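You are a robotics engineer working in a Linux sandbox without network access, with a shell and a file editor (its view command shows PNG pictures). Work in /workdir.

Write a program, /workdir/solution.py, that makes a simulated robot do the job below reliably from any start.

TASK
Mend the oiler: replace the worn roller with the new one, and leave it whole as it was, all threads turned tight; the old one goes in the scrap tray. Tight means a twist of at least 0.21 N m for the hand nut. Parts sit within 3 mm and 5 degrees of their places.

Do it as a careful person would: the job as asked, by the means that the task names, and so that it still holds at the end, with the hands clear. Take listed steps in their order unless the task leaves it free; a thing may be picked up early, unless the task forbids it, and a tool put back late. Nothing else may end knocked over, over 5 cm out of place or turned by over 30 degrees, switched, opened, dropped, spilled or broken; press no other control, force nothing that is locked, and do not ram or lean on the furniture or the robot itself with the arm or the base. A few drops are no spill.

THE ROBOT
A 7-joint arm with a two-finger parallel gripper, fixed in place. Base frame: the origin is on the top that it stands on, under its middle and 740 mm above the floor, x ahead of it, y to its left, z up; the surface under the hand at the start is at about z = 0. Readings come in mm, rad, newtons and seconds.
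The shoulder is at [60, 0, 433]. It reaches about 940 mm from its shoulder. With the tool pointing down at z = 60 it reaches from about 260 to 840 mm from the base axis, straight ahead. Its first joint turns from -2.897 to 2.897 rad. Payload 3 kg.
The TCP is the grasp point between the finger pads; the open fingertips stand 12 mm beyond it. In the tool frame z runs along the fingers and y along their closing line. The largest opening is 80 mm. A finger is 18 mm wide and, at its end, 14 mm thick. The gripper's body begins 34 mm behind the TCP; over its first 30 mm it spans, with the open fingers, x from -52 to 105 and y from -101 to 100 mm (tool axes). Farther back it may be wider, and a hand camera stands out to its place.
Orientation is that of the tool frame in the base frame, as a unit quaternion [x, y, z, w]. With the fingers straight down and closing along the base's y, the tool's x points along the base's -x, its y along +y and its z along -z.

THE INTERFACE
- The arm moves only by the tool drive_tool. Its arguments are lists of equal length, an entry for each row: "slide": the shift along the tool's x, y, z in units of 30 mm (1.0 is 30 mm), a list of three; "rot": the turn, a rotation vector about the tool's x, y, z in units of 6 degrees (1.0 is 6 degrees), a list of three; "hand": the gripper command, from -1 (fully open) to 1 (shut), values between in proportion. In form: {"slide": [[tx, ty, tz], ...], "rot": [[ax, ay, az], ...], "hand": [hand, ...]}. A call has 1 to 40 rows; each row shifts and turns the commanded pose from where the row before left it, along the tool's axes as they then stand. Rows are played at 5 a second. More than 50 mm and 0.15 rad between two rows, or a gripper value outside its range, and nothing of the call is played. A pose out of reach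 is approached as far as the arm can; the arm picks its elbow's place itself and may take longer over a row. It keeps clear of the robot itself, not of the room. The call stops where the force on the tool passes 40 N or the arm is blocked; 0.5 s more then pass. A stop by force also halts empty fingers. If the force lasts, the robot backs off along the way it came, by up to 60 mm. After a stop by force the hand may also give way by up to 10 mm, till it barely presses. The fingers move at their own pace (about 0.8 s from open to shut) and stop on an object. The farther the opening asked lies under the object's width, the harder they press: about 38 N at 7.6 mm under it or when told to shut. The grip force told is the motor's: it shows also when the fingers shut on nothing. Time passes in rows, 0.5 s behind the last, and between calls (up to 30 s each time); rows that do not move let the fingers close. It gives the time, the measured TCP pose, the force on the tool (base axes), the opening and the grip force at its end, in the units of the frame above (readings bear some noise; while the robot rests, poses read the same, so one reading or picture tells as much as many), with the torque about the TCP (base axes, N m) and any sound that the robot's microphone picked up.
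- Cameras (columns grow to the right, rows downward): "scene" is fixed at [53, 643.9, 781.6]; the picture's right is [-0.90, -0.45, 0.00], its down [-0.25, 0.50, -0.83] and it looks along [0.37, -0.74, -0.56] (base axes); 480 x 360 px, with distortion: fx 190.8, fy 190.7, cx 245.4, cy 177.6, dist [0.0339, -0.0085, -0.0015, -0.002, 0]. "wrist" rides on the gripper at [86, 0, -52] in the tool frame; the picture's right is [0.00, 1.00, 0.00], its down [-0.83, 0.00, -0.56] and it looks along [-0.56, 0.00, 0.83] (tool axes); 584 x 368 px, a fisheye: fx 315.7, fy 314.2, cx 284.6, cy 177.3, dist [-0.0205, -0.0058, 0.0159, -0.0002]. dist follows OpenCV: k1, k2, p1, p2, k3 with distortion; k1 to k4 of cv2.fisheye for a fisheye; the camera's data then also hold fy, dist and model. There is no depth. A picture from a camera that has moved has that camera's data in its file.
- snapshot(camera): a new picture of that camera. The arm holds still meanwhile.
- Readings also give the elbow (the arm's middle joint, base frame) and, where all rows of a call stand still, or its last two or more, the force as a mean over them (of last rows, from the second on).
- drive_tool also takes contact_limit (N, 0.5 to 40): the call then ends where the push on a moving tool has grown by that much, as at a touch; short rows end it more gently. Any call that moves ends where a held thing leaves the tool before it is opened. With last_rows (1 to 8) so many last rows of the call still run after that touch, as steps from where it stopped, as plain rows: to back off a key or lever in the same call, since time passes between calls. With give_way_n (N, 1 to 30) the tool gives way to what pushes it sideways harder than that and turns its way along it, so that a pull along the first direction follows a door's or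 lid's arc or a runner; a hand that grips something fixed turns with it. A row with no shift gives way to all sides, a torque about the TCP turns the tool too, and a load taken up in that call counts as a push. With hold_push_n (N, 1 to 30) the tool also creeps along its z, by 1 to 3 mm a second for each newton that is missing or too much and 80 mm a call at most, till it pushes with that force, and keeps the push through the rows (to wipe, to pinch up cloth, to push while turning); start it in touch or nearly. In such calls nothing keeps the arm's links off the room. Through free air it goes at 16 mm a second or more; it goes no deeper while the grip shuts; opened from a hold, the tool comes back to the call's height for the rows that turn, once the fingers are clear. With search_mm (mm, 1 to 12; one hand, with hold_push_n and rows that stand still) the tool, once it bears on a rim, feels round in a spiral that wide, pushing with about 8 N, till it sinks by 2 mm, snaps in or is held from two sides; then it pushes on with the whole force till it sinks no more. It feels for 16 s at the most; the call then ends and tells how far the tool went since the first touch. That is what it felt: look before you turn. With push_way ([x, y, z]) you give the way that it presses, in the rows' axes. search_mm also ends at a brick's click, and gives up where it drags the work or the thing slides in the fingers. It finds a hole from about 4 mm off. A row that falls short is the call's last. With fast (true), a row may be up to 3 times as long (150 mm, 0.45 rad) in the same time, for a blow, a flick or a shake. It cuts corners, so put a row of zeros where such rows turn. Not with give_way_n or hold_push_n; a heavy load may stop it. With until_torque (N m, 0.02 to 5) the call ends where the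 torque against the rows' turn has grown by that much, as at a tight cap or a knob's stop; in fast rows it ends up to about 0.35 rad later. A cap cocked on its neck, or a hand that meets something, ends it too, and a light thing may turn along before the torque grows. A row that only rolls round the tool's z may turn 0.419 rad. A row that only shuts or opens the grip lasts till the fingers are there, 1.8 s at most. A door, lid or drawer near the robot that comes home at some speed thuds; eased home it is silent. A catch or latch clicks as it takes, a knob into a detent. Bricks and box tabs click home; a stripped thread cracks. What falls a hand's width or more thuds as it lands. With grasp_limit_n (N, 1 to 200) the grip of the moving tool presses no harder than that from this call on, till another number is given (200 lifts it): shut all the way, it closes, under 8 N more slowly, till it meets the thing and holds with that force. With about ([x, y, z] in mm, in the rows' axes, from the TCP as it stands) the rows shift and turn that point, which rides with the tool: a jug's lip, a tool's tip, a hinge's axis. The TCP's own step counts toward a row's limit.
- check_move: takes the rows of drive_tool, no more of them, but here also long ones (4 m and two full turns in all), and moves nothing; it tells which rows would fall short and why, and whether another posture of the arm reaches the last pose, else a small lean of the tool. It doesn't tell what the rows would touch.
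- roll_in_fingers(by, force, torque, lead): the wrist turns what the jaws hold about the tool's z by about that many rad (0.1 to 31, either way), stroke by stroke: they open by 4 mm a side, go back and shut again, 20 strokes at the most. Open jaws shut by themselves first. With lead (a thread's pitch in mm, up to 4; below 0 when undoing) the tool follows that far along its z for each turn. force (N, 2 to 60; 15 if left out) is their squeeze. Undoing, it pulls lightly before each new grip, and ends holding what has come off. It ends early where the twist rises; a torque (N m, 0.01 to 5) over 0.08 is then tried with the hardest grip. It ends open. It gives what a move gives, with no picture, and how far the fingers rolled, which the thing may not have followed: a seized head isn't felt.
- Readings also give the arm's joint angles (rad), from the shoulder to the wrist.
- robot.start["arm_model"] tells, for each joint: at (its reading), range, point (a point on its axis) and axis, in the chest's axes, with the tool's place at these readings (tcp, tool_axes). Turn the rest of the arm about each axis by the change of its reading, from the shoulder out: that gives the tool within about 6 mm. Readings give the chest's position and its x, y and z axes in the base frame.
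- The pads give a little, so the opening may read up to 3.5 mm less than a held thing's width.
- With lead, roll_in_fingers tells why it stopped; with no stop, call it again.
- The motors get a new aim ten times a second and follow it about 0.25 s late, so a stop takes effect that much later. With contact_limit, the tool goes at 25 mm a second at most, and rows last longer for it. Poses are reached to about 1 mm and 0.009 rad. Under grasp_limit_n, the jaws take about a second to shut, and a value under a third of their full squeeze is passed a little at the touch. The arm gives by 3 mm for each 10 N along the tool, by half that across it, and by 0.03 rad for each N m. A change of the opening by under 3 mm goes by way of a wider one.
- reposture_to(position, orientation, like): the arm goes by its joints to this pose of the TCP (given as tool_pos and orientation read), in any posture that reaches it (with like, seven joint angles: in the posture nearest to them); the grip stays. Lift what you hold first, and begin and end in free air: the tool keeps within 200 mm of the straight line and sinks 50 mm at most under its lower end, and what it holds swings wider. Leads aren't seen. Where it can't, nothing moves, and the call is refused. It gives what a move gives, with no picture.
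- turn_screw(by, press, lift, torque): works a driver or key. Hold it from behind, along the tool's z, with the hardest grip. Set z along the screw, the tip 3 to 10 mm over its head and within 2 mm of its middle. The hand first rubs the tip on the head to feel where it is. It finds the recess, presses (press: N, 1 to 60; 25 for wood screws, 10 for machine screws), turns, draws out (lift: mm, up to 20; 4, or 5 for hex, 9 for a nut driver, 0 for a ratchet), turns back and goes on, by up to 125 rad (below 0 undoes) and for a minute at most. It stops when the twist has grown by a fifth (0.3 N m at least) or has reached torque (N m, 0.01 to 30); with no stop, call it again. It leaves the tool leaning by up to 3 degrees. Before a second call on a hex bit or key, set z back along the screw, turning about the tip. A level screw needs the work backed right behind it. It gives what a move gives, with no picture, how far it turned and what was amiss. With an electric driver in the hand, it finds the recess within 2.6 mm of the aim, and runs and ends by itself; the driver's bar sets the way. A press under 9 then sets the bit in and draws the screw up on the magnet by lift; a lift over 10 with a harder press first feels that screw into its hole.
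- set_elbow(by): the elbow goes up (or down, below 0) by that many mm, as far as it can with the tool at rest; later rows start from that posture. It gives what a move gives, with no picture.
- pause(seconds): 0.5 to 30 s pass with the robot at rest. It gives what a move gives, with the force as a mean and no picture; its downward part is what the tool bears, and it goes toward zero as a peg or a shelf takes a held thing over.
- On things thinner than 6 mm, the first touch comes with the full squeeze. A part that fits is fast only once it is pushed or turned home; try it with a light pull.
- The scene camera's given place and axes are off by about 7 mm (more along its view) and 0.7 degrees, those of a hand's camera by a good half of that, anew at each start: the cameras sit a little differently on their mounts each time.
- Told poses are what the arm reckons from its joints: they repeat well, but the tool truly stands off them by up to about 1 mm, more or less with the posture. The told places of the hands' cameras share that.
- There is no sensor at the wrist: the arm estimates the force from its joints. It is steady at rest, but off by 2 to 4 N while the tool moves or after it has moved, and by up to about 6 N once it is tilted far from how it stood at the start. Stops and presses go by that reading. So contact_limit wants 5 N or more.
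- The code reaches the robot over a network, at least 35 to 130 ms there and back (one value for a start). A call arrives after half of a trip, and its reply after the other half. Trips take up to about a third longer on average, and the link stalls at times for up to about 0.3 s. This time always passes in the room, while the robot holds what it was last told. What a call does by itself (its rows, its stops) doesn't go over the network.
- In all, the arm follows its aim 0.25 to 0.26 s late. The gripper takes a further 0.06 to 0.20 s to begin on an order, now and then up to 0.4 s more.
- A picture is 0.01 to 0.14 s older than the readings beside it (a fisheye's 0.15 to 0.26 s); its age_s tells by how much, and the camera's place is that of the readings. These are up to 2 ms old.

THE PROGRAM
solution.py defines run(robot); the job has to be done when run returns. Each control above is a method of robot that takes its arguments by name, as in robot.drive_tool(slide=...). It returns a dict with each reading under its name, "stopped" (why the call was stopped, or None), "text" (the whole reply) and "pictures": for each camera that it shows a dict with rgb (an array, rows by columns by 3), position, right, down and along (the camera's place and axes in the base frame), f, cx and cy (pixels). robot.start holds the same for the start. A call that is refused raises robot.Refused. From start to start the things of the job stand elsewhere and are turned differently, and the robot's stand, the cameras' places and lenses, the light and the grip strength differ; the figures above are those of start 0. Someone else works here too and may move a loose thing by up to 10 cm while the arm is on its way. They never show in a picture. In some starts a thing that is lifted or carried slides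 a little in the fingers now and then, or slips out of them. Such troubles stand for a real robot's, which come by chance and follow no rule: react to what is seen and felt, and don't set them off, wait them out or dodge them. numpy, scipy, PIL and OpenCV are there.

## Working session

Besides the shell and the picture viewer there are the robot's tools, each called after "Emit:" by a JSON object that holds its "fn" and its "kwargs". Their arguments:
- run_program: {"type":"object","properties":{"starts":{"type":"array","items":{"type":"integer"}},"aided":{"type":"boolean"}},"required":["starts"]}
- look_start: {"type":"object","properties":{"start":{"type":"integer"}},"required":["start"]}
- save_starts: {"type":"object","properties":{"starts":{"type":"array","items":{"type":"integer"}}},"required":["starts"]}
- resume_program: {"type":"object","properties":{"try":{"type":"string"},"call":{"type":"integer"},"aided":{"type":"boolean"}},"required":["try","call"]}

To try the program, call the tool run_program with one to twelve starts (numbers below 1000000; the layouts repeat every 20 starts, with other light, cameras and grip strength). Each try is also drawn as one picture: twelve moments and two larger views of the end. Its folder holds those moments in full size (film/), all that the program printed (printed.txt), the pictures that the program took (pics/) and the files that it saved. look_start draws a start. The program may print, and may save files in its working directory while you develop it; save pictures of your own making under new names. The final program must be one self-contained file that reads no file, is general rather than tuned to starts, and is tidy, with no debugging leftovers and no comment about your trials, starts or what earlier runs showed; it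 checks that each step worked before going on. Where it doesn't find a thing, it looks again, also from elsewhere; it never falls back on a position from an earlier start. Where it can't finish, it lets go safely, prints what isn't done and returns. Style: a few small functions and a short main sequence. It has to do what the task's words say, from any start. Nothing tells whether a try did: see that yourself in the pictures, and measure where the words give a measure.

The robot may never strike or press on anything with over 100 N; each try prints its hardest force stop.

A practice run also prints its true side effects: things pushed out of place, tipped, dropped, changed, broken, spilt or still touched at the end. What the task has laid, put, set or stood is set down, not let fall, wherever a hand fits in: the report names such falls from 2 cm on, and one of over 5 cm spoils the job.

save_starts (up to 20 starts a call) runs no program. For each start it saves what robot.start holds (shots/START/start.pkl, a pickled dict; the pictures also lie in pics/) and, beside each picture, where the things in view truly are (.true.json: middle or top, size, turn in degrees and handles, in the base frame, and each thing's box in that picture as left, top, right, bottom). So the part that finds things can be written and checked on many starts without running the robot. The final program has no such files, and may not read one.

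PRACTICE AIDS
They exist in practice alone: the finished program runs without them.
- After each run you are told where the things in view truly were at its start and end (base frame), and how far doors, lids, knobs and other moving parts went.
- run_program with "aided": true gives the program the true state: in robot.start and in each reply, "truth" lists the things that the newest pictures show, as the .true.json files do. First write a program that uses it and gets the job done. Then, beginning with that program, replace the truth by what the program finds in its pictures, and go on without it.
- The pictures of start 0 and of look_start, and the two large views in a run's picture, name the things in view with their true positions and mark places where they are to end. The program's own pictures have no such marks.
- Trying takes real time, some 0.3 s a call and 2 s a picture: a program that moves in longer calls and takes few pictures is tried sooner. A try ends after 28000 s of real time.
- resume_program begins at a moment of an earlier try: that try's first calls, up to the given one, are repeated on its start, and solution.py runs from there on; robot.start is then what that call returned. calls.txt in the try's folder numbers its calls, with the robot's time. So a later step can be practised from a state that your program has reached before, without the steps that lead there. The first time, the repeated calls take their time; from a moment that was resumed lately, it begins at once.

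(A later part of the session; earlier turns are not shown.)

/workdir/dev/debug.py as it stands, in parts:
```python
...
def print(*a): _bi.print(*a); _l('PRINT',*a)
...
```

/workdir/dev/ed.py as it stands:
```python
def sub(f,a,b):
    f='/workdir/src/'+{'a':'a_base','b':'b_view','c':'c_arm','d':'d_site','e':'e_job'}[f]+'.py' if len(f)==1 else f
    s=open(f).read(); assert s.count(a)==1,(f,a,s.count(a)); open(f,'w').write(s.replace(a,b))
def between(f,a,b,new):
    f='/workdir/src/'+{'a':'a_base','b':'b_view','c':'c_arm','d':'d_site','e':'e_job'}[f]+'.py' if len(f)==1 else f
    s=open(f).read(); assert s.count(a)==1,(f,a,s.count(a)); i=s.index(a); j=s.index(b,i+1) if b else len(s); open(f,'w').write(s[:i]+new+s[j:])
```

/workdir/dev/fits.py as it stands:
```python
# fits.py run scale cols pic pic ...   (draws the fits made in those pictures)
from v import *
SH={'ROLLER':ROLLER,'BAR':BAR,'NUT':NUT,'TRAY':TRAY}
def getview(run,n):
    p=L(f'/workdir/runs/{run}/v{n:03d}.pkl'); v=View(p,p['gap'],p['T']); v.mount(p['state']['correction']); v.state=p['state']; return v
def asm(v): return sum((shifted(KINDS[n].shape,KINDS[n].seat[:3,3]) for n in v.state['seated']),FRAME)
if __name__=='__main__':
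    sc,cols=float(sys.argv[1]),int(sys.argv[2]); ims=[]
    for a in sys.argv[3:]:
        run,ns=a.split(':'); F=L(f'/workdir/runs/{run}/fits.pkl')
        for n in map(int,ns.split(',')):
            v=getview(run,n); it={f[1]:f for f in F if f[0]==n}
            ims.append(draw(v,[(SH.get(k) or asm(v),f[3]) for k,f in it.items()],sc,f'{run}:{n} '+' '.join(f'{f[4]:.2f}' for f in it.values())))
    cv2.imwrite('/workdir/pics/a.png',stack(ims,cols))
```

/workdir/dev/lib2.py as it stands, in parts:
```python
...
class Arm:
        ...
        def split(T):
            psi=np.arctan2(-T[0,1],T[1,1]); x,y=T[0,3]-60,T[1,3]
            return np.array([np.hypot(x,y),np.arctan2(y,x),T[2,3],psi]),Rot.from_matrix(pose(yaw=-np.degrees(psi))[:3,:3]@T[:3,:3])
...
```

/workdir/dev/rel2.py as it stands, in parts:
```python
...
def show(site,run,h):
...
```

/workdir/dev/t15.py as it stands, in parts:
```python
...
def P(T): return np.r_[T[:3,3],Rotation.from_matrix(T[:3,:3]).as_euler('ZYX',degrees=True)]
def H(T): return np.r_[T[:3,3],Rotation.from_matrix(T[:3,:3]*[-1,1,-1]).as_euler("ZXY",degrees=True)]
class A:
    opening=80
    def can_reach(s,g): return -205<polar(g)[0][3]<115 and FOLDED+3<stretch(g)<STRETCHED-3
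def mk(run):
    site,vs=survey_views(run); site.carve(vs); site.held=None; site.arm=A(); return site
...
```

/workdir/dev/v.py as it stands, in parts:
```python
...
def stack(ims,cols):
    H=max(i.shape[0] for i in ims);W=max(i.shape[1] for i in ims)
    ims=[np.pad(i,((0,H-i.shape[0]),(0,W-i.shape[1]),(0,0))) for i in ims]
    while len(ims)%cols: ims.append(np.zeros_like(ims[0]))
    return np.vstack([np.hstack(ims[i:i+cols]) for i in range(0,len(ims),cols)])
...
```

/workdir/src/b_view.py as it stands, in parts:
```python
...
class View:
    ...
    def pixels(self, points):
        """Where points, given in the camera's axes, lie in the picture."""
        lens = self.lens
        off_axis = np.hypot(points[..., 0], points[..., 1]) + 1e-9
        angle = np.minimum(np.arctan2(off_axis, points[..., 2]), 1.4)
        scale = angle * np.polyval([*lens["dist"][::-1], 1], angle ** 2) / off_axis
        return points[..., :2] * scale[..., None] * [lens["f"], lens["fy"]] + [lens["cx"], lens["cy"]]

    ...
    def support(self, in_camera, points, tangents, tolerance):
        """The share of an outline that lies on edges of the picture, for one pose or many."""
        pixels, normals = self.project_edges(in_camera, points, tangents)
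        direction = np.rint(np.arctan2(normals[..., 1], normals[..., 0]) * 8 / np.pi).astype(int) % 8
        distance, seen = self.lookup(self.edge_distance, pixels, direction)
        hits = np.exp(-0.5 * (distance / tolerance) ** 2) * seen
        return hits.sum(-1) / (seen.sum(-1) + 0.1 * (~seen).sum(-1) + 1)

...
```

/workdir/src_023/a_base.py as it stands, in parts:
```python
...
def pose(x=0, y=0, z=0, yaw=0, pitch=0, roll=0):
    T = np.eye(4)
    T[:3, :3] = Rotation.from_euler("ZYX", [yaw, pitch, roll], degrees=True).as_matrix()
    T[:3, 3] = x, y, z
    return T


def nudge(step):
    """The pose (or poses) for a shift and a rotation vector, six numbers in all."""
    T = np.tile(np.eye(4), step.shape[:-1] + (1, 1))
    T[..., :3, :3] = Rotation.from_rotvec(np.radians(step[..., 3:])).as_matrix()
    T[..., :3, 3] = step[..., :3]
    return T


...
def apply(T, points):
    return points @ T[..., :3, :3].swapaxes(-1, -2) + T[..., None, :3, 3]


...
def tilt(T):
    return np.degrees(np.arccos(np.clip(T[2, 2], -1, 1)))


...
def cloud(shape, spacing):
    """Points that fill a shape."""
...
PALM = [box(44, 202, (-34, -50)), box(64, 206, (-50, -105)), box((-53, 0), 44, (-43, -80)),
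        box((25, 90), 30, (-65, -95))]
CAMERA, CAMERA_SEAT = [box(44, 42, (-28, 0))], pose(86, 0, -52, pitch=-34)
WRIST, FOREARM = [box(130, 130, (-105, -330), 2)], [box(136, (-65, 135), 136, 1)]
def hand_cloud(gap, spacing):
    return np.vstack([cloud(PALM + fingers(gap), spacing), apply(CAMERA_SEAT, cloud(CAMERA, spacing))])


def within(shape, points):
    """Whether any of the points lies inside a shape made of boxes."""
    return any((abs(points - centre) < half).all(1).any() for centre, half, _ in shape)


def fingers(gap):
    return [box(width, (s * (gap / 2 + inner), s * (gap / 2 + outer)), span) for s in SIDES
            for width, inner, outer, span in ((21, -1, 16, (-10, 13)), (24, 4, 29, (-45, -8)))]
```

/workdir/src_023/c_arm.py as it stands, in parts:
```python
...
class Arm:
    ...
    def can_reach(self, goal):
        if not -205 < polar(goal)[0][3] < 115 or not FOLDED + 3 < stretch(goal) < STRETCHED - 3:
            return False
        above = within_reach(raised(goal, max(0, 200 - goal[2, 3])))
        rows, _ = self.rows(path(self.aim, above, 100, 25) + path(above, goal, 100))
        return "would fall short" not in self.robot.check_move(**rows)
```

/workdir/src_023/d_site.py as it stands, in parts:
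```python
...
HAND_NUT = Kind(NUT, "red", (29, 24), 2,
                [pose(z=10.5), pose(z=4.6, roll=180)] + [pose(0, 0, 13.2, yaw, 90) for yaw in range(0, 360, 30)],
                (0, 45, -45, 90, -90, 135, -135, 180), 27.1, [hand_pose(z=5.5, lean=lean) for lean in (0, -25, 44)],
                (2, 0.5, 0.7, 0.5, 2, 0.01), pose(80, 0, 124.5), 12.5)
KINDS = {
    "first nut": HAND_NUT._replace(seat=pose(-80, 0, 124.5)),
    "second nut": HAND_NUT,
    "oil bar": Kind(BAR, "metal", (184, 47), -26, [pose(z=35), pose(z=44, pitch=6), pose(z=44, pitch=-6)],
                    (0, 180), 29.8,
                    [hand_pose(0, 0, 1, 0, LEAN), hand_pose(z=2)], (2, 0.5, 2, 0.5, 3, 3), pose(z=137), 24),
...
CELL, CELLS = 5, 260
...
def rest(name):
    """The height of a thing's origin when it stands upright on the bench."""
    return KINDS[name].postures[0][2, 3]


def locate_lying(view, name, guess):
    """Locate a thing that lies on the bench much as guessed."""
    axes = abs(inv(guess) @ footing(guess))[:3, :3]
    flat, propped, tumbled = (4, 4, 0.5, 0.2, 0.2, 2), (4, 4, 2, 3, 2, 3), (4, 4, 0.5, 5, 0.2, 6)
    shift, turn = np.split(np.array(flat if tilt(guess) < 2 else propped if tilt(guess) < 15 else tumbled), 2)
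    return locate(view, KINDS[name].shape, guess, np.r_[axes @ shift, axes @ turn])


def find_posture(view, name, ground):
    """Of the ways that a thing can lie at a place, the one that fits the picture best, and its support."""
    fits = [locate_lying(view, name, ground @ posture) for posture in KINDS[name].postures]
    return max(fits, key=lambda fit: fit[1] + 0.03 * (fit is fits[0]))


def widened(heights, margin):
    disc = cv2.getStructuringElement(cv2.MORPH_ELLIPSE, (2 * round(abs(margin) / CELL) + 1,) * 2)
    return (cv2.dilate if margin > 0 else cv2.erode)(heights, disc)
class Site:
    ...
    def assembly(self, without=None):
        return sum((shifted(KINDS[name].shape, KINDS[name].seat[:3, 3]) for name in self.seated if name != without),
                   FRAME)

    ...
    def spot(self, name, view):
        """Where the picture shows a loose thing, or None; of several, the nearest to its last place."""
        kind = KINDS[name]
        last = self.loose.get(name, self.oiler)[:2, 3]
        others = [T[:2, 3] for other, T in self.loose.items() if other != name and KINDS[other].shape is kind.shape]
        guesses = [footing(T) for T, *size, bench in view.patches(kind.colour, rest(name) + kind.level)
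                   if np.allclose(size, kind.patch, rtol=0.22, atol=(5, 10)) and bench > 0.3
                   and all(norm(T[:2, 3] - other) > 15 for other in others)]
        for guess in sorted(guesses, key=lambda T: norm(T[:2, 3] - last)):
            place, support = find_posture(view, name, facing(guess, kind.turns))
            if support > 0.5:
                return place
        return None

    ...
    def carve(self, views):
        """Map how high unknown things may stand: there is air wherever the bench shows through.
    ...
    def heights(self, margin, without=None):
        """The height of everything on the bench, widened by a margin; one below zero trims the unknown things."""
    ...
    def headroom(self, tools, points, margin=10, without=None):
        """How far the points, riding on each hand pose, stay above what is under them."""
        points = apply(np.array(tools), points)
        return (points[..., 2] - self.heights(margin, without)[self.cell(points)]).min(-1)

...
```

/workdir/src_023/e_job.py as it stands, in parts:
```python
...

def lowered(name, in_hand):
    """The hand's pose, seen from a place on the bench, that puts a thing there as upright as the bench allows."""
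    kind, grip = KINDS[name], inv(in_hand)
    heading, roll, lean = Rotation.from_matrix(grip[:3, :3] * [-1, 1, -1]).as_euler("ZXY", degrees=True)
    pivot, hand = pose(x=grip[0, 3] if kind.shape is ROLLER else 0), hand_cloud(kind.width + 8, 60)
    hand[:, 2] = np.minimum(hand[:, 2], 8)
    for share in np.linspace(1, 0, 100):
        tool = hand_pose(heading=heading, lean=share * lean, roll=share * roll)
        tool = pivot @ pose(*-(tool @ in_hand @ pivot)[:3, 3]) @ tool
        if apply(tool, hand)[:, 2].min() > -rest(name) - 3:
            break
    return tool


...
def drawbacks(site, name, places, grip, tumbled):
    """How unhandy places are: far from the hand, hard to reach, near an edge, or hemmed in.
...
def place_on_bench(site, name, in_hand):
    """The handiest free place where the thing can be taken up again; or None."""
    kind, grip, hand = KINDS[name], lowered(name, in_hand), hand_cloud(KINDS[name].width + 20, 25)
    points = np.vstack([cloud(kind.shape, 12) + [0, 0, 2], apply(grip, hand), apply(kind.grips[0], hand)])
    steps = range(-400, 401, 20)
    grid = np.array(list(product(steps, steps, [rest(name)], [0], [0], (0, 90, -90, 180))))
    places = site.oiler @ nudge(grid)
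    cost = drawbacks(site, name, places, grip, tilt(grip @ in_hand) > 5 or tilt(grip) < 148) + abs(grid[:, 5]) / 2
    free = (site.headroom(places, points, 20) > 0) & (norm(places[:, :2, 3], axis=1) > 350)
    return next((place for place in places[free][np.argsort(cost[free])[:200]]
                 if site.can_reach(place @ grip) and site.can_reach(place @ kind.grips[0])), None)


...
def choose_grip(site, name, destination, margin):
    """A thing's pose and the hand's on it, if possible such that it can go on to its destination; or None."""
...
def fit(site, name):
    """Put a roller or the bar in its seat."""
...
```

View /workdir/pics/a.png

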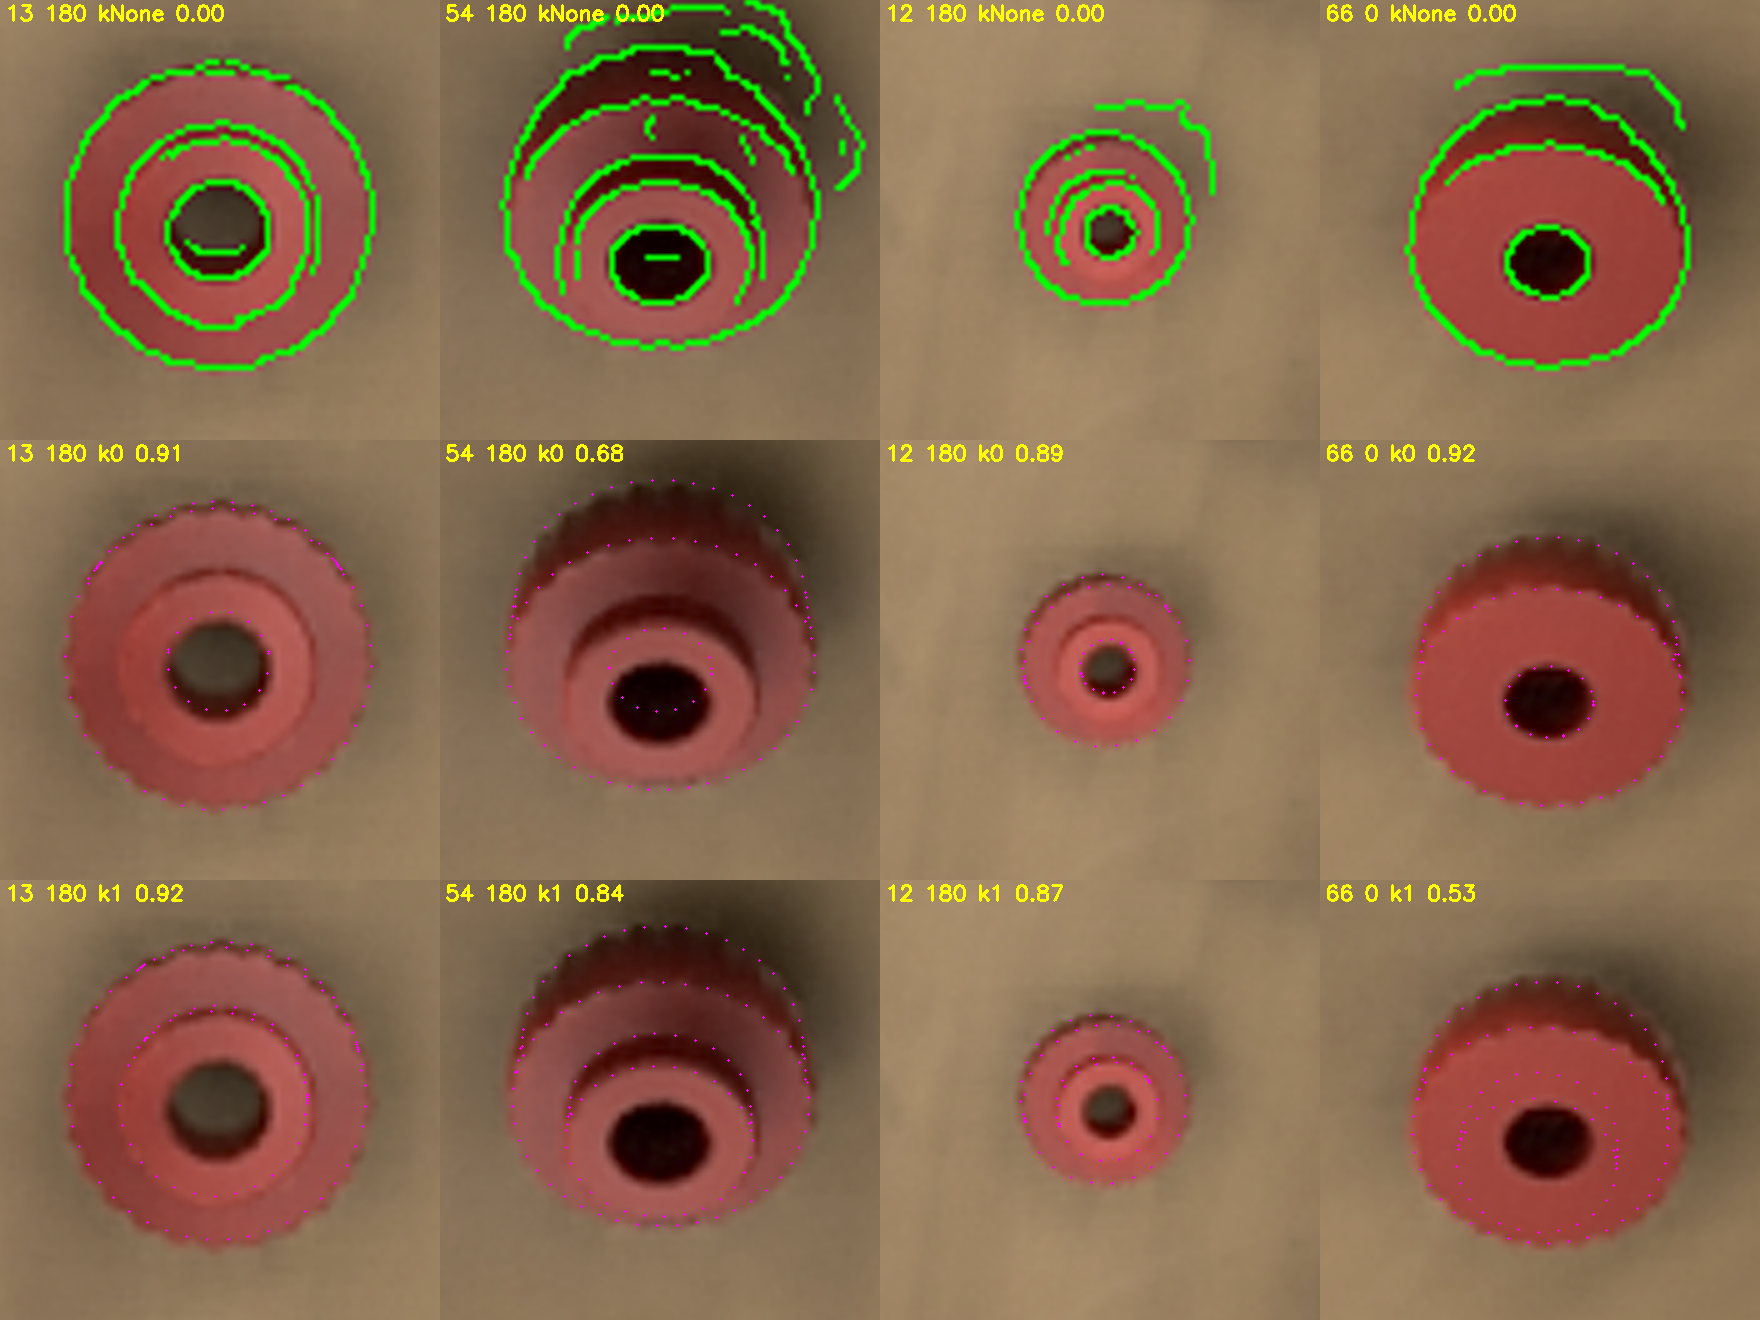

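```bash
cd /workdir/dev && python3 - <<'E'
from ed import *
sub('d','''    """Of the ways that a thing can lie at a place, the one that fits the picture best, and its support."""
    fits = [locate_lying(view, name, ground @ posture) for posture in KINDS[name].postures]
    return max(fits, key=lambda fit: fit[1] + 0.03 * (fit is fits[0]))
''','''    """Of the ways that a thing can lie at a place, the one that fits the picture best, and its support.

    From above, an upturned nut shows all the edges of an upright one and more, so it wins a close call.
    """
    fits = [locate_lying(view, name, ground @ posture) for posture in KINDS[name].postures]
    return max(fits, key=lambda fit: fit[1] + 0.03 * (fit is fits[0]) + 0.12 * (tilt(fit[0]) > 160))
''')
between('e','''    kind = KINDS[name]
    frame = apply(''','''

def lowered(''','''    kind, around = KINDS[name], apply(site.oiler, cloud(site.assembly(without=name)[1:], 3))
    if abs(in_hand[1, 2]) > 0.14 or in_hand[2, 2] > -0.7:
        return None
    for seat in (site.seat(name) @ pose(yaw=turn) for turn in kind.turns):
        points = apply(in_hand @ inv(seat), around)
        if not (within(PALM + fingers(kind.width + 20), points) or within(CAMERA, apply(inv(CAMERA_SEAT), points))):
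            if site.arm.can_reach(seat @ inv(in_hand)):
                return seat
    return None
''')
E
cat > t27.py <<'E'
from fits import *
import re
for d in sorted(glob.glob('/workdir/runs/02[0-3]_*')+glob.glob('/workdir/runs/01[6-9]_*')):
    run=d.split('/')[-1]; log=open(d+'/log.txt').read()
    for n in sorted(set(map(int,re.findall(r'PIC (\d+)\n +POSTURE \w+ nut',log)))):
        v=getview(run,n); tr=[t for t in v.lens['truth'] or [] if t['name']=='hand nut' and t['centre'][2]<20]
        for t in tr:
            c=apply(inv(v.camera),np.array([t['centre']]))[0]
            if norm(v.pixels(c[None])[0]-[285,177])>200: continue
            q=[locate_lying(v,'first nut',pose(*t['centre'][:2])@p)[1] for p in HAND_NUT.postures]
            print(run,n,'dist',round(norm(c)),'tilt',t['tilt'],'up %.2f down %.2f side %.2f'%(q[0],q[1],max(q[2:])))
E
python3 t27.py
```

```text
Traceback (most recent call last):
  File "/workdir/dev/t27.py", line 4, in <module>
    run=d.split('/')[-1]; log=open(d+'/log.txt').read()
                              ~~~~^^^^^^^^^^^^^^
FileNotFoundError: [Errno 2] No such file or directory: '/workdir/runs/017_start0/log.txt'
```

```bash
cd /workdir/dev && sed -i "s#    run=d.split('/')\[-1\]; log=#    if not glob.glob(d+'/log.txt'): continue\n    run=d.split('/')[-1]; log=#" t27.py && python3 t27.py
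```

```text
018_start7 0 dist 295 tilt 0 up 0.87 down 0.59 side 0.63
018_start7 0 dist 260 tilt 180 up 0.85 down 0.83 side 0.50
018_start7 1 dist 203 tilt 0 up 0.66 down 0.50 side 0.55
018_start7 1 dist 142 tilt 180 up 0.67 down 0.82 side 0.51
018_start7 5 dist 319 tilt 0 up 0.64 down 0.50 side 0.60
018_start7 5 dist 247 tilt 90 up 0.55 down 0.55 side 0.65
018_start7 6 dist 265 tilt 0 up 0.00 down 0.00 side 0.20
018_start7 6 dist 140 tilt 90 up 0.42 down 0.41 side 0.93
020_start7 36 dist 250 tilt 0 up 0.91 down 0.52 side 0.39
020_start7 36 dist 257 tilt 0 up 0.91 down 0.54 side 0.45
020_start7 37 dist 141 tilt 0 up 0.88 down 0.47 side 0.47
020_start7 37 dist 134 tilt 0 up 0.86 down 0.42 side 0.49
020_start7 41 dist 252 tilt 0 up 0.92 down 0.53 side 0.45
020_start7 41 dist 258 tilt 0 up 0.92 down 0.53 side 0.48
020_start7 42 dist 141 tilt 0 up 0.86 down 0.49 side 0.48
020_start7 46 dist 299 tilt 0 up 0.53 down 0.56 side 0.62
020_start7 46 dist 254 tilt 0 up 0.92 down 0.54 side 0.50
020_start7 47 dist 226 tilt 0 up 0.71 down 0.50 side 0.58
020_start7 47 dist 142 tilt 0 up 0.90 down 0.48 side 0.48
020_start7 51 dist 299 tilt 0 up 0.43 down 0.44 side 0.40
020_start7 51 dist 252 tilt 0 up 0.91 down 0.52 side 0.45
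020_start7 52 dist 235 tilt 0 up 0.00 down 0.00 side 0.00
020_start7 52 dist 141 tilt 0 up 0.90 down 0.48 side 0.48
021_start20 10 dist 252 tilt 0 up 0.88 down 0.52 side 0.48
021_start20 11 dist 142 tilt 0 up 0.80 down 0.47 side 0.49
021_start24 38 dist 261 tilt 0 up 0.90 down 0.54 side 0.47
021_start24 39 dist 141 tilt 0 up 0.91 down 0.43 side 0.33
021_start24 47 dist 252 tilt 0 up 0.88 down 0.54 side 0.45
021_start24 48 dist 141 tilt 0 up 0.92 down 0.42 side 0.35
021_start24 53 dist 252 tilt 0 up 0.89 down 0.52 side 0.45
021_start24 54 dist 142 tilt 0 up 0.81 down 0.46 side 0.46
021_start33 10 dist 266 tilt 180 up 0.78 down 0.84 side 0.55
021_start33 11 dist 136 tilt 180 up 0.60 down 0.83 side 0.51
021_start33 62 dist 245 tilt 90 up 0.53 down 0.54 side 0.74
021_start33 63 dist 138 tilt 90 up 0.51 down 0.46 side 0.75
021_start33 67 dist 251 tilt 0 up 0.90 down 0.53 side 0.46
021_start33 68 dist 143 tilt 0 up 0.84 down 0.50 side 0.47
023_start57 12 dist 284 tilt 0 up 0.92 down 0.63 side 0.53
023_start57 12 dist 257 tilt 180 up 0.89 down 0.87 side 0.50
023_start57 13 dist 142 tilt 180 up 0.91 down 0.92 side 0.43
023_start57 53 dist 267 tilt 0 up 0.93 down 0.58 side 0.48
023_start57 53 dist 253 tilt 180 up 0.94 down 0.89 side 0.50
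023_start57 54 dist 142 tilt 180 up 0.68 down 0.84 side 0.49
023_start57 58 dist 273 tilt 0 up 0.89 down 0.58 side 0.49
023_start57 58 dist 247 tilt 90 up 0.41 down 0.48 side 0.78
023_start57 59 dist 138 tilt 90 up 0.27 down 0.28 side 0.85
023_start57 64 dist 273 tilt 0 up 0.92 down 0.59 side 0.49
023_start57 64 dist 252 tilt 0 up 0.92 down 0.52 side 0.45
023_start57 65 dist 142 tilt 0 up 0.90 down 0.50 side 0.47
```

```bash
cd /workdir/dev && python3 - <<'E'
from ed import *
sub('d','''0.12 * (tilt(fit[0]) > 160))''','''0.2 * (fit[1] > 0.7 and tilt(fit[0]) > 160))''')
sub('e','''    kind, grip, hand = KINDS[name], lowered(name, in_hand), hand_cloud(KINDS[name].width + 20, 25)
    points =''','''    kind, grip = KINDS[name], lowered(name, in_hand)
    hand = np.vstack([hand_cloud(kind.width + 20, 25), cloud(WRIST, 45)])
    points =''')
E
sed -i 's/^    opening=80/    opening=80; aim=pose(400,0,200)\n    def unwind(s): pass/' t15.py
cat > t28.py <<'E'
from t15 import *
from multiprocessing import Pool
def one(run):
    site=mk(run); row=[]; t=time.time(); site.gauged=True
    if len(site.loose)<2: return run+' incomplete'
    def uv(T): return P(inv(site.oiler)@T)[[0,1,3]].round().astype(int).tolist()
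    def fetch_(name,dest):
        out=[]
        for i in range(4):
            c=next(filter(None,(choose_grip(site,name,dest,m) for m in (5,-5,-15))),None)
            if c is None: return out+['NOGRIP']
            ih=inv(c[1])@c[0]; site.loose.pop(name,None); site.seated=[n for n in site.seated if n!=name]; site.arm.aim=c[1]
            if dest(site,name,ih) is not None: return out
            pl=place_on_bench(site,name,ih)
            if pl is None: return out+['NOPARK']
            site.loose[name]=pl; out.append(uv(pl))
        return out+['LOOP']
    for name in ('first nut','second nut','oil bar','pressure roller'):
        site.arm.aim=site.seat(name); site.seated.remove(name); pl=place_on_bench(site,name,inv(KINDS[name].grips[0]))
        if pl is None: return run+' NOPARK '+name
        site.loose[name]=pl; row.append(uv(pl))
    w=fetch_('worn roller',place_in_tray); back=[]
    for name in ('new roller','pressure roller','oil bar','second nut','first nut'):
        back.append(fetch_(name,seat_for)); site.loose.pop(name,None); site.seated.append(name)
    return f'{run} {row} worn {w} back {back} {time.time()-t:.0f}s'
if __name__=='__main__':
    cv2.setNumThreads(0)
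    runs=sorted((r.split('/')[-1] for r in sum((glob.glob('/workdir/runs/'+a+'_*') for a in sys.argv[1:]),[])),key=lambda r:int(r[9:])%20)
    with Pool(2) as p:
        for s in p.imap(one,runs): print(s)
E
time python3 t28.py 015 016 021 023
```

```text
015_start0 [[-240, 160, 0], [160, -100, 0], [-20, -160, 0], [160, -220, 0]] worn [] back [[[-160, 100, 0]], [], [], [], []] 5s
016_start0 [[-240, 160, 0], [160, -100, 0], [20, -160, 0], [180, -220, 0]] worn [] back [[[-160, 100, 0]], [], [], [], []] 4s
021_start20 [[-260, 180, 0], [160, -100, 0], [-20, -160, 0], [160, -220, 0]] worn [] back [[[-160, 100, 0]], [], [], [], []] 4s
015_start1 [[-260, 180, 0], [-140, -220, 0], [0, -160, 0], [-160, 100, 0]] worn [] back [[], [], [], [], []] 3s
021_start21 [[-260, 180, 0], [-140, -220, 0], [0, -160, 0], [-160, 100, 0]] worn [] back [[], [], [], [], []] 3s
016_start2 [[-400, -240, 0], [-120, 220, 0], [20, 160, 0], [-160, 100, 0]] worn [] back [[[-400, -380, 0]], [], [], [], []] 4s
023_start42 [[-360, -240, 0], [60, 220, 0], [-80, 160, 0], [-200, 80, 0]] worn [] back [[[160, 120, 0]], [], [], [], []] 4s
015_start3 [[-140, -220, 0], [60, -200, 0], [-120, -100, 180], [-160, 100, 0]] worn [[160, -100, 90]] back [[], [], [], [], []] 4s
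021_start23 [[-140, -220, 0], [60, -200, 0], [-120, -100, 180], [-160, 100, 0]] worn [[160, -100, -90]] back [[], [], [], [], []] 4s
015_start4 [[-240, 100, 0], [120, -220, 0], [120, -100, 0], [0, 140, 0]] worn [] back [[], [], [], [], []] 3s
021_start24 [[-240, 120, 0], [120, -220, 0], [120, -100, 0], [0, 140, 0]] worn [] back [[], [], [], [], []] 3s
015_start5 [[-80, -220, 0], [120, -200, 0], [140, -100, 0], [-20, -140, 90]] worn [] back [[], [], [], [], []] 3s
021_start25 [[-80, -220, 0], [120, -220, 0], [140, -100, 0], [-20, -140, 90]] worn [] back [[], [], [], [], []] 3s
023_start45 [[-80, -220, 0], [120, -220, 0], [140, -100, 0], [-20, -140, 90]] worn [] back [[], [], [], [], []] 3s
016_start6 [[-320, 180, 0], [120, -220, 0], [-20, -160, 0], [160, -100, 0]] worn [] back [[], [], [], [], []] 3s
023_start46 [[-300, 200, 0], [120, -240, 0], [0, -160, 0], [160, -100, 0]] worn [] back [[], [], [], [], []] 4s
015_start7 [[-140, -220, 0], [60, -200, 0], [-140, -100, 180], [0, -140, -90]] worn [] back [[[-180, 80, 0]], [], [], [], []] 4s
016_start7 [[-140, -220, 0], [60, -200, 0], [-140, -100, 180], [0, -140, -90]] worn [] back [[[-180, 80, 0]], [], [], [], []] 4s
021_start27 [[-140, -220, 0], [60, -200, 0], [-140, -100, 180], [0, -140, -90]] worn [] back [[[-180, 80, 0]], [], [], [], []] 4s
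023_start47 [[-140, -220, 0], [60, -180, 0], [-140, -100, 180], [0, -140, -90]] worn [] back [[[-180, 80, 0]], [], [], [], []] 6s
015_start8 [[-180, -60, 0], [60, -200, 0], [-80, -160, 0], [160, -100, 0]] worn [[-220, 20, 0]] back [[[-220, 80, 0]], [], [], [], []] 6s
021_start28 [[-180, -60, 0], [-120, -220, 0], [20, -160, 0], [160, -100, 0]] worn [[-220, 20, 0]] back [[[-200, 80, 0]], [], [], [], []] 7s
023_start48 [[-180, -60, 0], [60, -200, 0], [-80, -160, 0], [160, -100, 0]] worn [[-220, 20, 0]] back [[[-200, 80, 0]], [], [], [], []] 6s
015_start9 [[200, 180, 0], [180, 100, 0], [20, 160, 0], [-400, -240, 0]] worn [] back [[], [], [], [], []] 4s
021_start29 [[200, 180, 0], [180, 100, 0], [20, 160, 0], [-400, -240, 0]] worn [] back [[], [], [], [], []] 4s
023_start49 [[200, 180, 0], [200, 100, 0], [20, 160, 0], [-400, -240, 0]] worn [] back [[], [], [], [], []] 4s
016_start10 [[-400, -220, 0], [200, 100, 0], [20, 160, 0], [80, -140, 90]] worn [] back [[[220, -40, -90]], [], [], [], []] 6s
021_start30 [[-400, -220, 0], [200, 100, 0], [20, 160, 0], [80, -140, 90]] worn [] back [[[220, -40, 90]], [], [], [], []] 5s
015_start11 [[260, 80, 0], [260, 0, 0], [120, 140, 0], [160, -80, 0]] worn [] back [[], [], [], [], []] 4s
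016_start11 [[260, 80, 0], [260, 0, 0], [120, 140, 0], [160, -80, 0]] worn [] back [[], [], [], [], []] 4s
023_start51 [[260, 80, 0], [260, 0, 0], [120, 140, 0], [160, -100, 0]] worn [] back [[[320, -140, 0]], [], [], [], []] 5s
016_start12 [[-260, -100, 0], [-200, -160, 0], [-60, -160, 0], [-220, 0, 0]] worn [] back [[[-160, 120, 180]], [], [], [], []] 4s
023_start52 [[-260, -100, 0], [-200, -180, 0], [-60, -160, 0], [-220, 0, 0]] worn [] back [[[-160, 120, 180]], [], [], [], []] 6s
015_start13 [[-260, 60, 0], [-260, 140, 0], [-180, -60, -90], [80, -180, 0]] worn [[-160, 100, 0]] back [[[-80, -140, -90]], [], [], [], []] 8s
021_start33 [[-260, 60, 0], [-240, 140, 0], [-180, -60, -90], [80, -180, 0]] worn [[-120, -220, 0]] back [[[-80, -140, -90]], [], [], [], []] 7s
015_start14 [[160, -200, 0], [160, -100, 0], [0, -160, 0], [-260, 260, 0]] worn [] back [[[-160, 100, 0]], [], [], [], []] 6s
023_start54 [[-300, 200, 0], [160, -100, 0], [0, -160, 0], [140, -220, 0]] worn [] back [[[-160, 100, 0]], [], [], [], []] 5s
016_start15 [[-260, 100, 0], [-260, 180, 0], [0, -160, 0], [-160, -100, 0]] worn [[-220, 0, 0]] back [[[-160, 100, 90]], [], [], [], []] 7s
023_start55 [[-260, 100, 0], [-280, 180, 0], [0, -160, 0], [-160, -100, 0]] worn [[-220, 0, 0]] back [[[-160, 100, 90]], [], [], [], []] 7s
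016_start16 [[-220, 160, 0], [60, -180, 0], [140, -100, 0], [-180, 80, 0]] worn [[-180, -220, 0]] back [[], [], [], [], []] 7s
023_start56 [[-220, 160, 0], [60, -180, 0], [140, -100, 0], [-160, 80, 0]] worn [[-260, 220, 0]] back [[], [], [], [], []] 6s
016_start17 [[160, -200, 0], [180, -100, 0], [0, -160, 0], [260, -80, -90]] worn [] back [['NOPARK'], [], [], [], []] 6s
021_start37 [[160, -200, 0], [160, -100, 0], [0, -160, 0], [240, -80, -90]] worn [] back [['NOPARK'], [], [], [], []] 6s
023_start57 [[160, -200, 0], [180, -100, 0], [0, -160, 0], [280, -60, 0]] worn [] back [[[240, -220, 90]], [], [], [], []] 5s
016_start18 [[-80, -220, 0], [120, -220, 0], [140, -100, 0], [-20, -140, 90]] worn [] back [[], [], [], [], []] 4s
021_start38 [[-80, -220, 0], [120, -220, 0], [140, -100, 0], [-20, -140, 90]] worn [] back [[], [], [], [], []] 4s
015_start19 [[-260, 40, 0], [-200, -20, 0], [0, -160, 0], [-160, -100, 0]] worn [[-140, -220, 0]] back [[], [], [], [], []] 7s
016_start19 [[-260, 40, 0], [-200, -20, 0], [0, -160, 0], [-160, -100, 0]] worn [[-140, -220, 0]] back [[], [], [], [], []] 6s
real	2m57.856s
user	4m39.154s
sys	0m49.128s
```

```bash
cd /workdir/dev && cat t20.py; for r in 016_start17 021_start37 023_start57; do grep -n "persist \['new roller\|INHAND new\|== park" ../runs/$r/log.txt | cut -c1-220 | sed -n 4,9p; done
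```

```text
from t15 import *
run,n,name=sys.argv[1],int(sys.argv[2]),sys.argv[3]; site=mk(run); v=getview(run,n); st=v.state
site.loose=dict(st['loose']); site.seated=st['seated']; site.arm.aim=v.tool; ih=st['in_hand']
kind, grip, hand = KINDS[name], lowered(name, ih), hand_cloud(KINDS[name].width + 20, 25)
print(H(grip),tilt(grip@ih),tilt(grip)); print({n:P(T)[:2] for n,T in site.loose.items()})
points = np.vstack([cloud(kind.shape, 12) + [0, 0, 2], apply(grip, hand), apply(kind.grips[0], hand)])
steps = range(-400, 401, 20)
grid = np.array(list(product(steps, steps, [rest(name)], [0], [0], (0, 90, -90, 180))))
places = site.oiler @ nudge(grid)
cost = drawbacks(site, name, places, grip, tilt(grip @ ih) > 5 or tilt(grip) < 148) + abs(grid[:, 5]) / 2
free = (site.headroom(places, points, 20) > 0) & (norm(places[:, :2, 3], axis=1) > 350)
print(free.sum())
for i in np.argsort(cost[free])[:400:20]: g=places[free][i]@grip; print(P(places[free][i])[:4],cost[free][i].round(),polar(g)[0][3].round(),stretch(g).round(),site.headroom(wrist(g), cloud(FOREARM, 20), -40).round())
im=show(site,run,site.heights(20)); org=site.oiler[:2,3]-CELL*CELLS/2
def px(p): return int((p[0]-org[0])/CELL*2),int(CELLS*2-(p[1]-org[1])/CELL*2)
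for T,c,g in zip(places[free],cost[free],grid[free]):
    o=(T@pose(6))[:2,3]; cv2.circle(im,px(o),1,(0,255,0) if site.arm.can_reach(T@grip) else (255,255,255),-1)
cv2.circle(im,px((0,0)),140,(255,0,255),1)
cv2.imwrite('/workdir/pics/a.png',cv2.resize(im,None,fx=1.6,fy=1.6))
182:== park [] real 363
211:== persist ['new roller'] real 407
182:== park [] real 403
211:== persist ['new roller'] real 456
243:       INHAND new roller [-79.35  -0.44   0.38 -10.52   0.24   0.31] oil [-84.1  128.34  67.59  -0.42  -0.01   1.46] truth [([368.0, 273.0, 66.0], 180.0, 0)]
244:== park [] real 548
251:       INHAND new roller [-78.96  -0.05   0.24 -10.49  -0.35   0.22] oil [339.53 240.14  74.55 179.75  -1.22  -0.08] truth [([788.0, 385.0, 74.0], 0.0, 2)]
273:       INHAND new roller [-57.4    0.38   1.95   0.57  -1.43  -0.31] oil [ 337.26  241.09   66.43 -179.73   -1.6     0.73] truth [([788.0, 386.0, 65.0], 0.0, 0)]
186:== park [] real 527
215:== persist ['new roller'] real 593
249:       INHAND new roller [-78.7   -0.1    1.26 -10.04   0.35   0.11] oil [-81.59 128.47  67.76  -0.59   0.31   1.95] truth [([369.0, 273.0, 66.0], 179.0, 0)]
250:== park [] real 684
254:       INHAND new roller [-78.14  -0.52   1.04 -10.33   0.23  -0.07] oil [ 358.76 -101.1    65.28  -90.18    0.05   -0.14] truth [([810.0, 43.0, 65.0], 90.0, 1)]
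276:       INHAND new roller [-0.35  0.01 -0.87  0.42 -0.09 -0.02] oil [ 360.55 -101.57   64.87   89.8    -0.16    0.47] truth [([811.0, 44.0, 66.0], 90.0, 0)]
```

```bash
cd /workdir/dev && cat > t20.py <<'E'
from t15 import *
ims=[]
for arg in sys.argv[1:]:
    run,n,name,*extra=arg.split(':'); n=int(n); site=mk(run); v=getview(run,n); st=v.state
    site.loose=dict(st['loose']); site.seated=st['seated']
    if extra:
        a,b=map(int,extra[0].split('-')); vs=[getview(run,k) for k in range(a,b+1)]; site.loose=dict(vs[0].state['loose']); site.carve(vs); site.loose=dict(st['loose'])
    site.arm.aim=v.tool; ih=st['in_hand']
    kind, grip, hand = KINDS[name], lowered(name, ih), np.vstack([hand_cloud(KINDS[name].width + 20, 25),cloud(WRIST,45)])
    print(H(grip),tilt(grip@ih),tilt(grip)); print({n:P(inv(site.oiler)@T)[:2] for n,T in site.loose.items()})
    points = np.vstack([cloud(kind.shape, 12) + [0, 0, 2], apply(grip, hand), apply(kind.grips[0], hand)])
    steps = range(-400, 401, 20)
    grid = np.array(list(product(steps, steps, [rest(name)], [0], [0], (0, 90, -90, 180))))
    places = site.oiler @ nudge(grid)
    cost = drawbacks(site, name, places, grip, tilt(grip @ ih) > 5 or tilt(grip) < 148) + abs(grid[:, 5]) / 2
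    for m in (20,10):
        free = (site.headroom(places, points, m) > 0) & (norm(places[:, :2, 3], axis=1) > 350)
        im=show(site,run,site.heights(m)); org=site.oiler[:2,3]-CELL*CELLS/2
        def px(p): return int((p[0]-org[0])/CELL*2),int(CELLS*2-(p[1]-org[1])/CELL*2)
        ok=[]
        for T,c,g in zip(places[free],cost[free],grid[free]):
            good=site.can_reach(T@grip) and site.can_reach(T@kind.grips[0]); ok.append(good)
            o=(T@pose(4))[:2,3]; cv2.circle(im,px(o),1,(0,255,0) if good else (255,255,255),-1)
        order=np.argsort(cost[free]); ok=np.array(ok)
        print(m,free.sum(),ok.sum(),[(int(k),grid[free][order[k]][[0,1,5]].tolist(),int(cost[free][order[k]])) for k in np.where(ok[order])[0][:4]])
        cv2.circle(im,px((0,0)),140,(255,0,255),1); ims.append(im)
cv2.imwrite('/workdir/pics/a.png',cv2.resize(stack(ims,2),None,fx=1.4,fy=1.4))
E
grep -n "PIC" ../runs/021_start37/log.txt | awk -F: '$1>211 && $1<252' | tr -s ' ' | tr '\n' ' '; python3 t20.py "021_start37:29:new roller:19-25" "023_start57:30:new roller:20-26"
```

```text
214: PIC 19 216: PIC 20 218: PIC 21 220: PIC 22 222: PIC 23 224: PIC 24 226: PIC 25 228: PIC 26 231: PIC 27 235: PIC 28 241: PIC 29 249: PIC 30 [43.38 -0.8   6.75 -0.09 11.93 25.95] 1.7075472925031877e-06 151.612515927076
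{'scrap tray': array([274.84,  89.83]), 'first nut': array([ 160., -100.]), 'second nut': array([  -0., -160.]), 'oil bar': array([ 120., -200.]), 'pressure roller': array([260., -60.]), 'worn roller': array([274.87,  89.87])}
20 139 11 [(0, [-100.0, -200.0, 0.0], 746), (1, [-100.0, -200.0, 90.0], 791), (2, [-100.0, -220.0, 90.0], 810), (3, [-80.0, -220.0, 180.0], 827)]
10 225 34 [(0, [-100.0, -160.0, 0.0], 677), (1, [-100.0, -180.0, 0.0], 717), (2, [-80.0, -200.0, 0.0], 720), (3, [-80.0, -220.0, 0.0], 737)]
[42.63 -1.13  7.11  0.05 11.72 25.93] 0.0 151.7151187221936
{'scrap tray': array([275.44,  88.99]), 'first nut': array([ 160., -200.]), 'second nut': array([161.55, -38.52]), 'oil bar': array([   0., -160.]), 'pressure roller': array([ 200., -120.]), 'worn roller': array([275.46,  88.96])}
20 158 4 [(6, [360.0, -100.0, -90.0], 1116), (7, [300.0, -220.0, 90.0], 1121), (19, [320.0, -220.0, 90.0], 1195), (113, [400.0, -180.0, 180.0], 1497)]
10 226 16 [(0, [-80.0, -240.0, 180.0], 894), (1, [-100.0, -240.0, 180.0], 910), (2, [-100.0, -220.0, 0.0], 924), (8, [340.0, -120.0, -90.0], 1063)]
```

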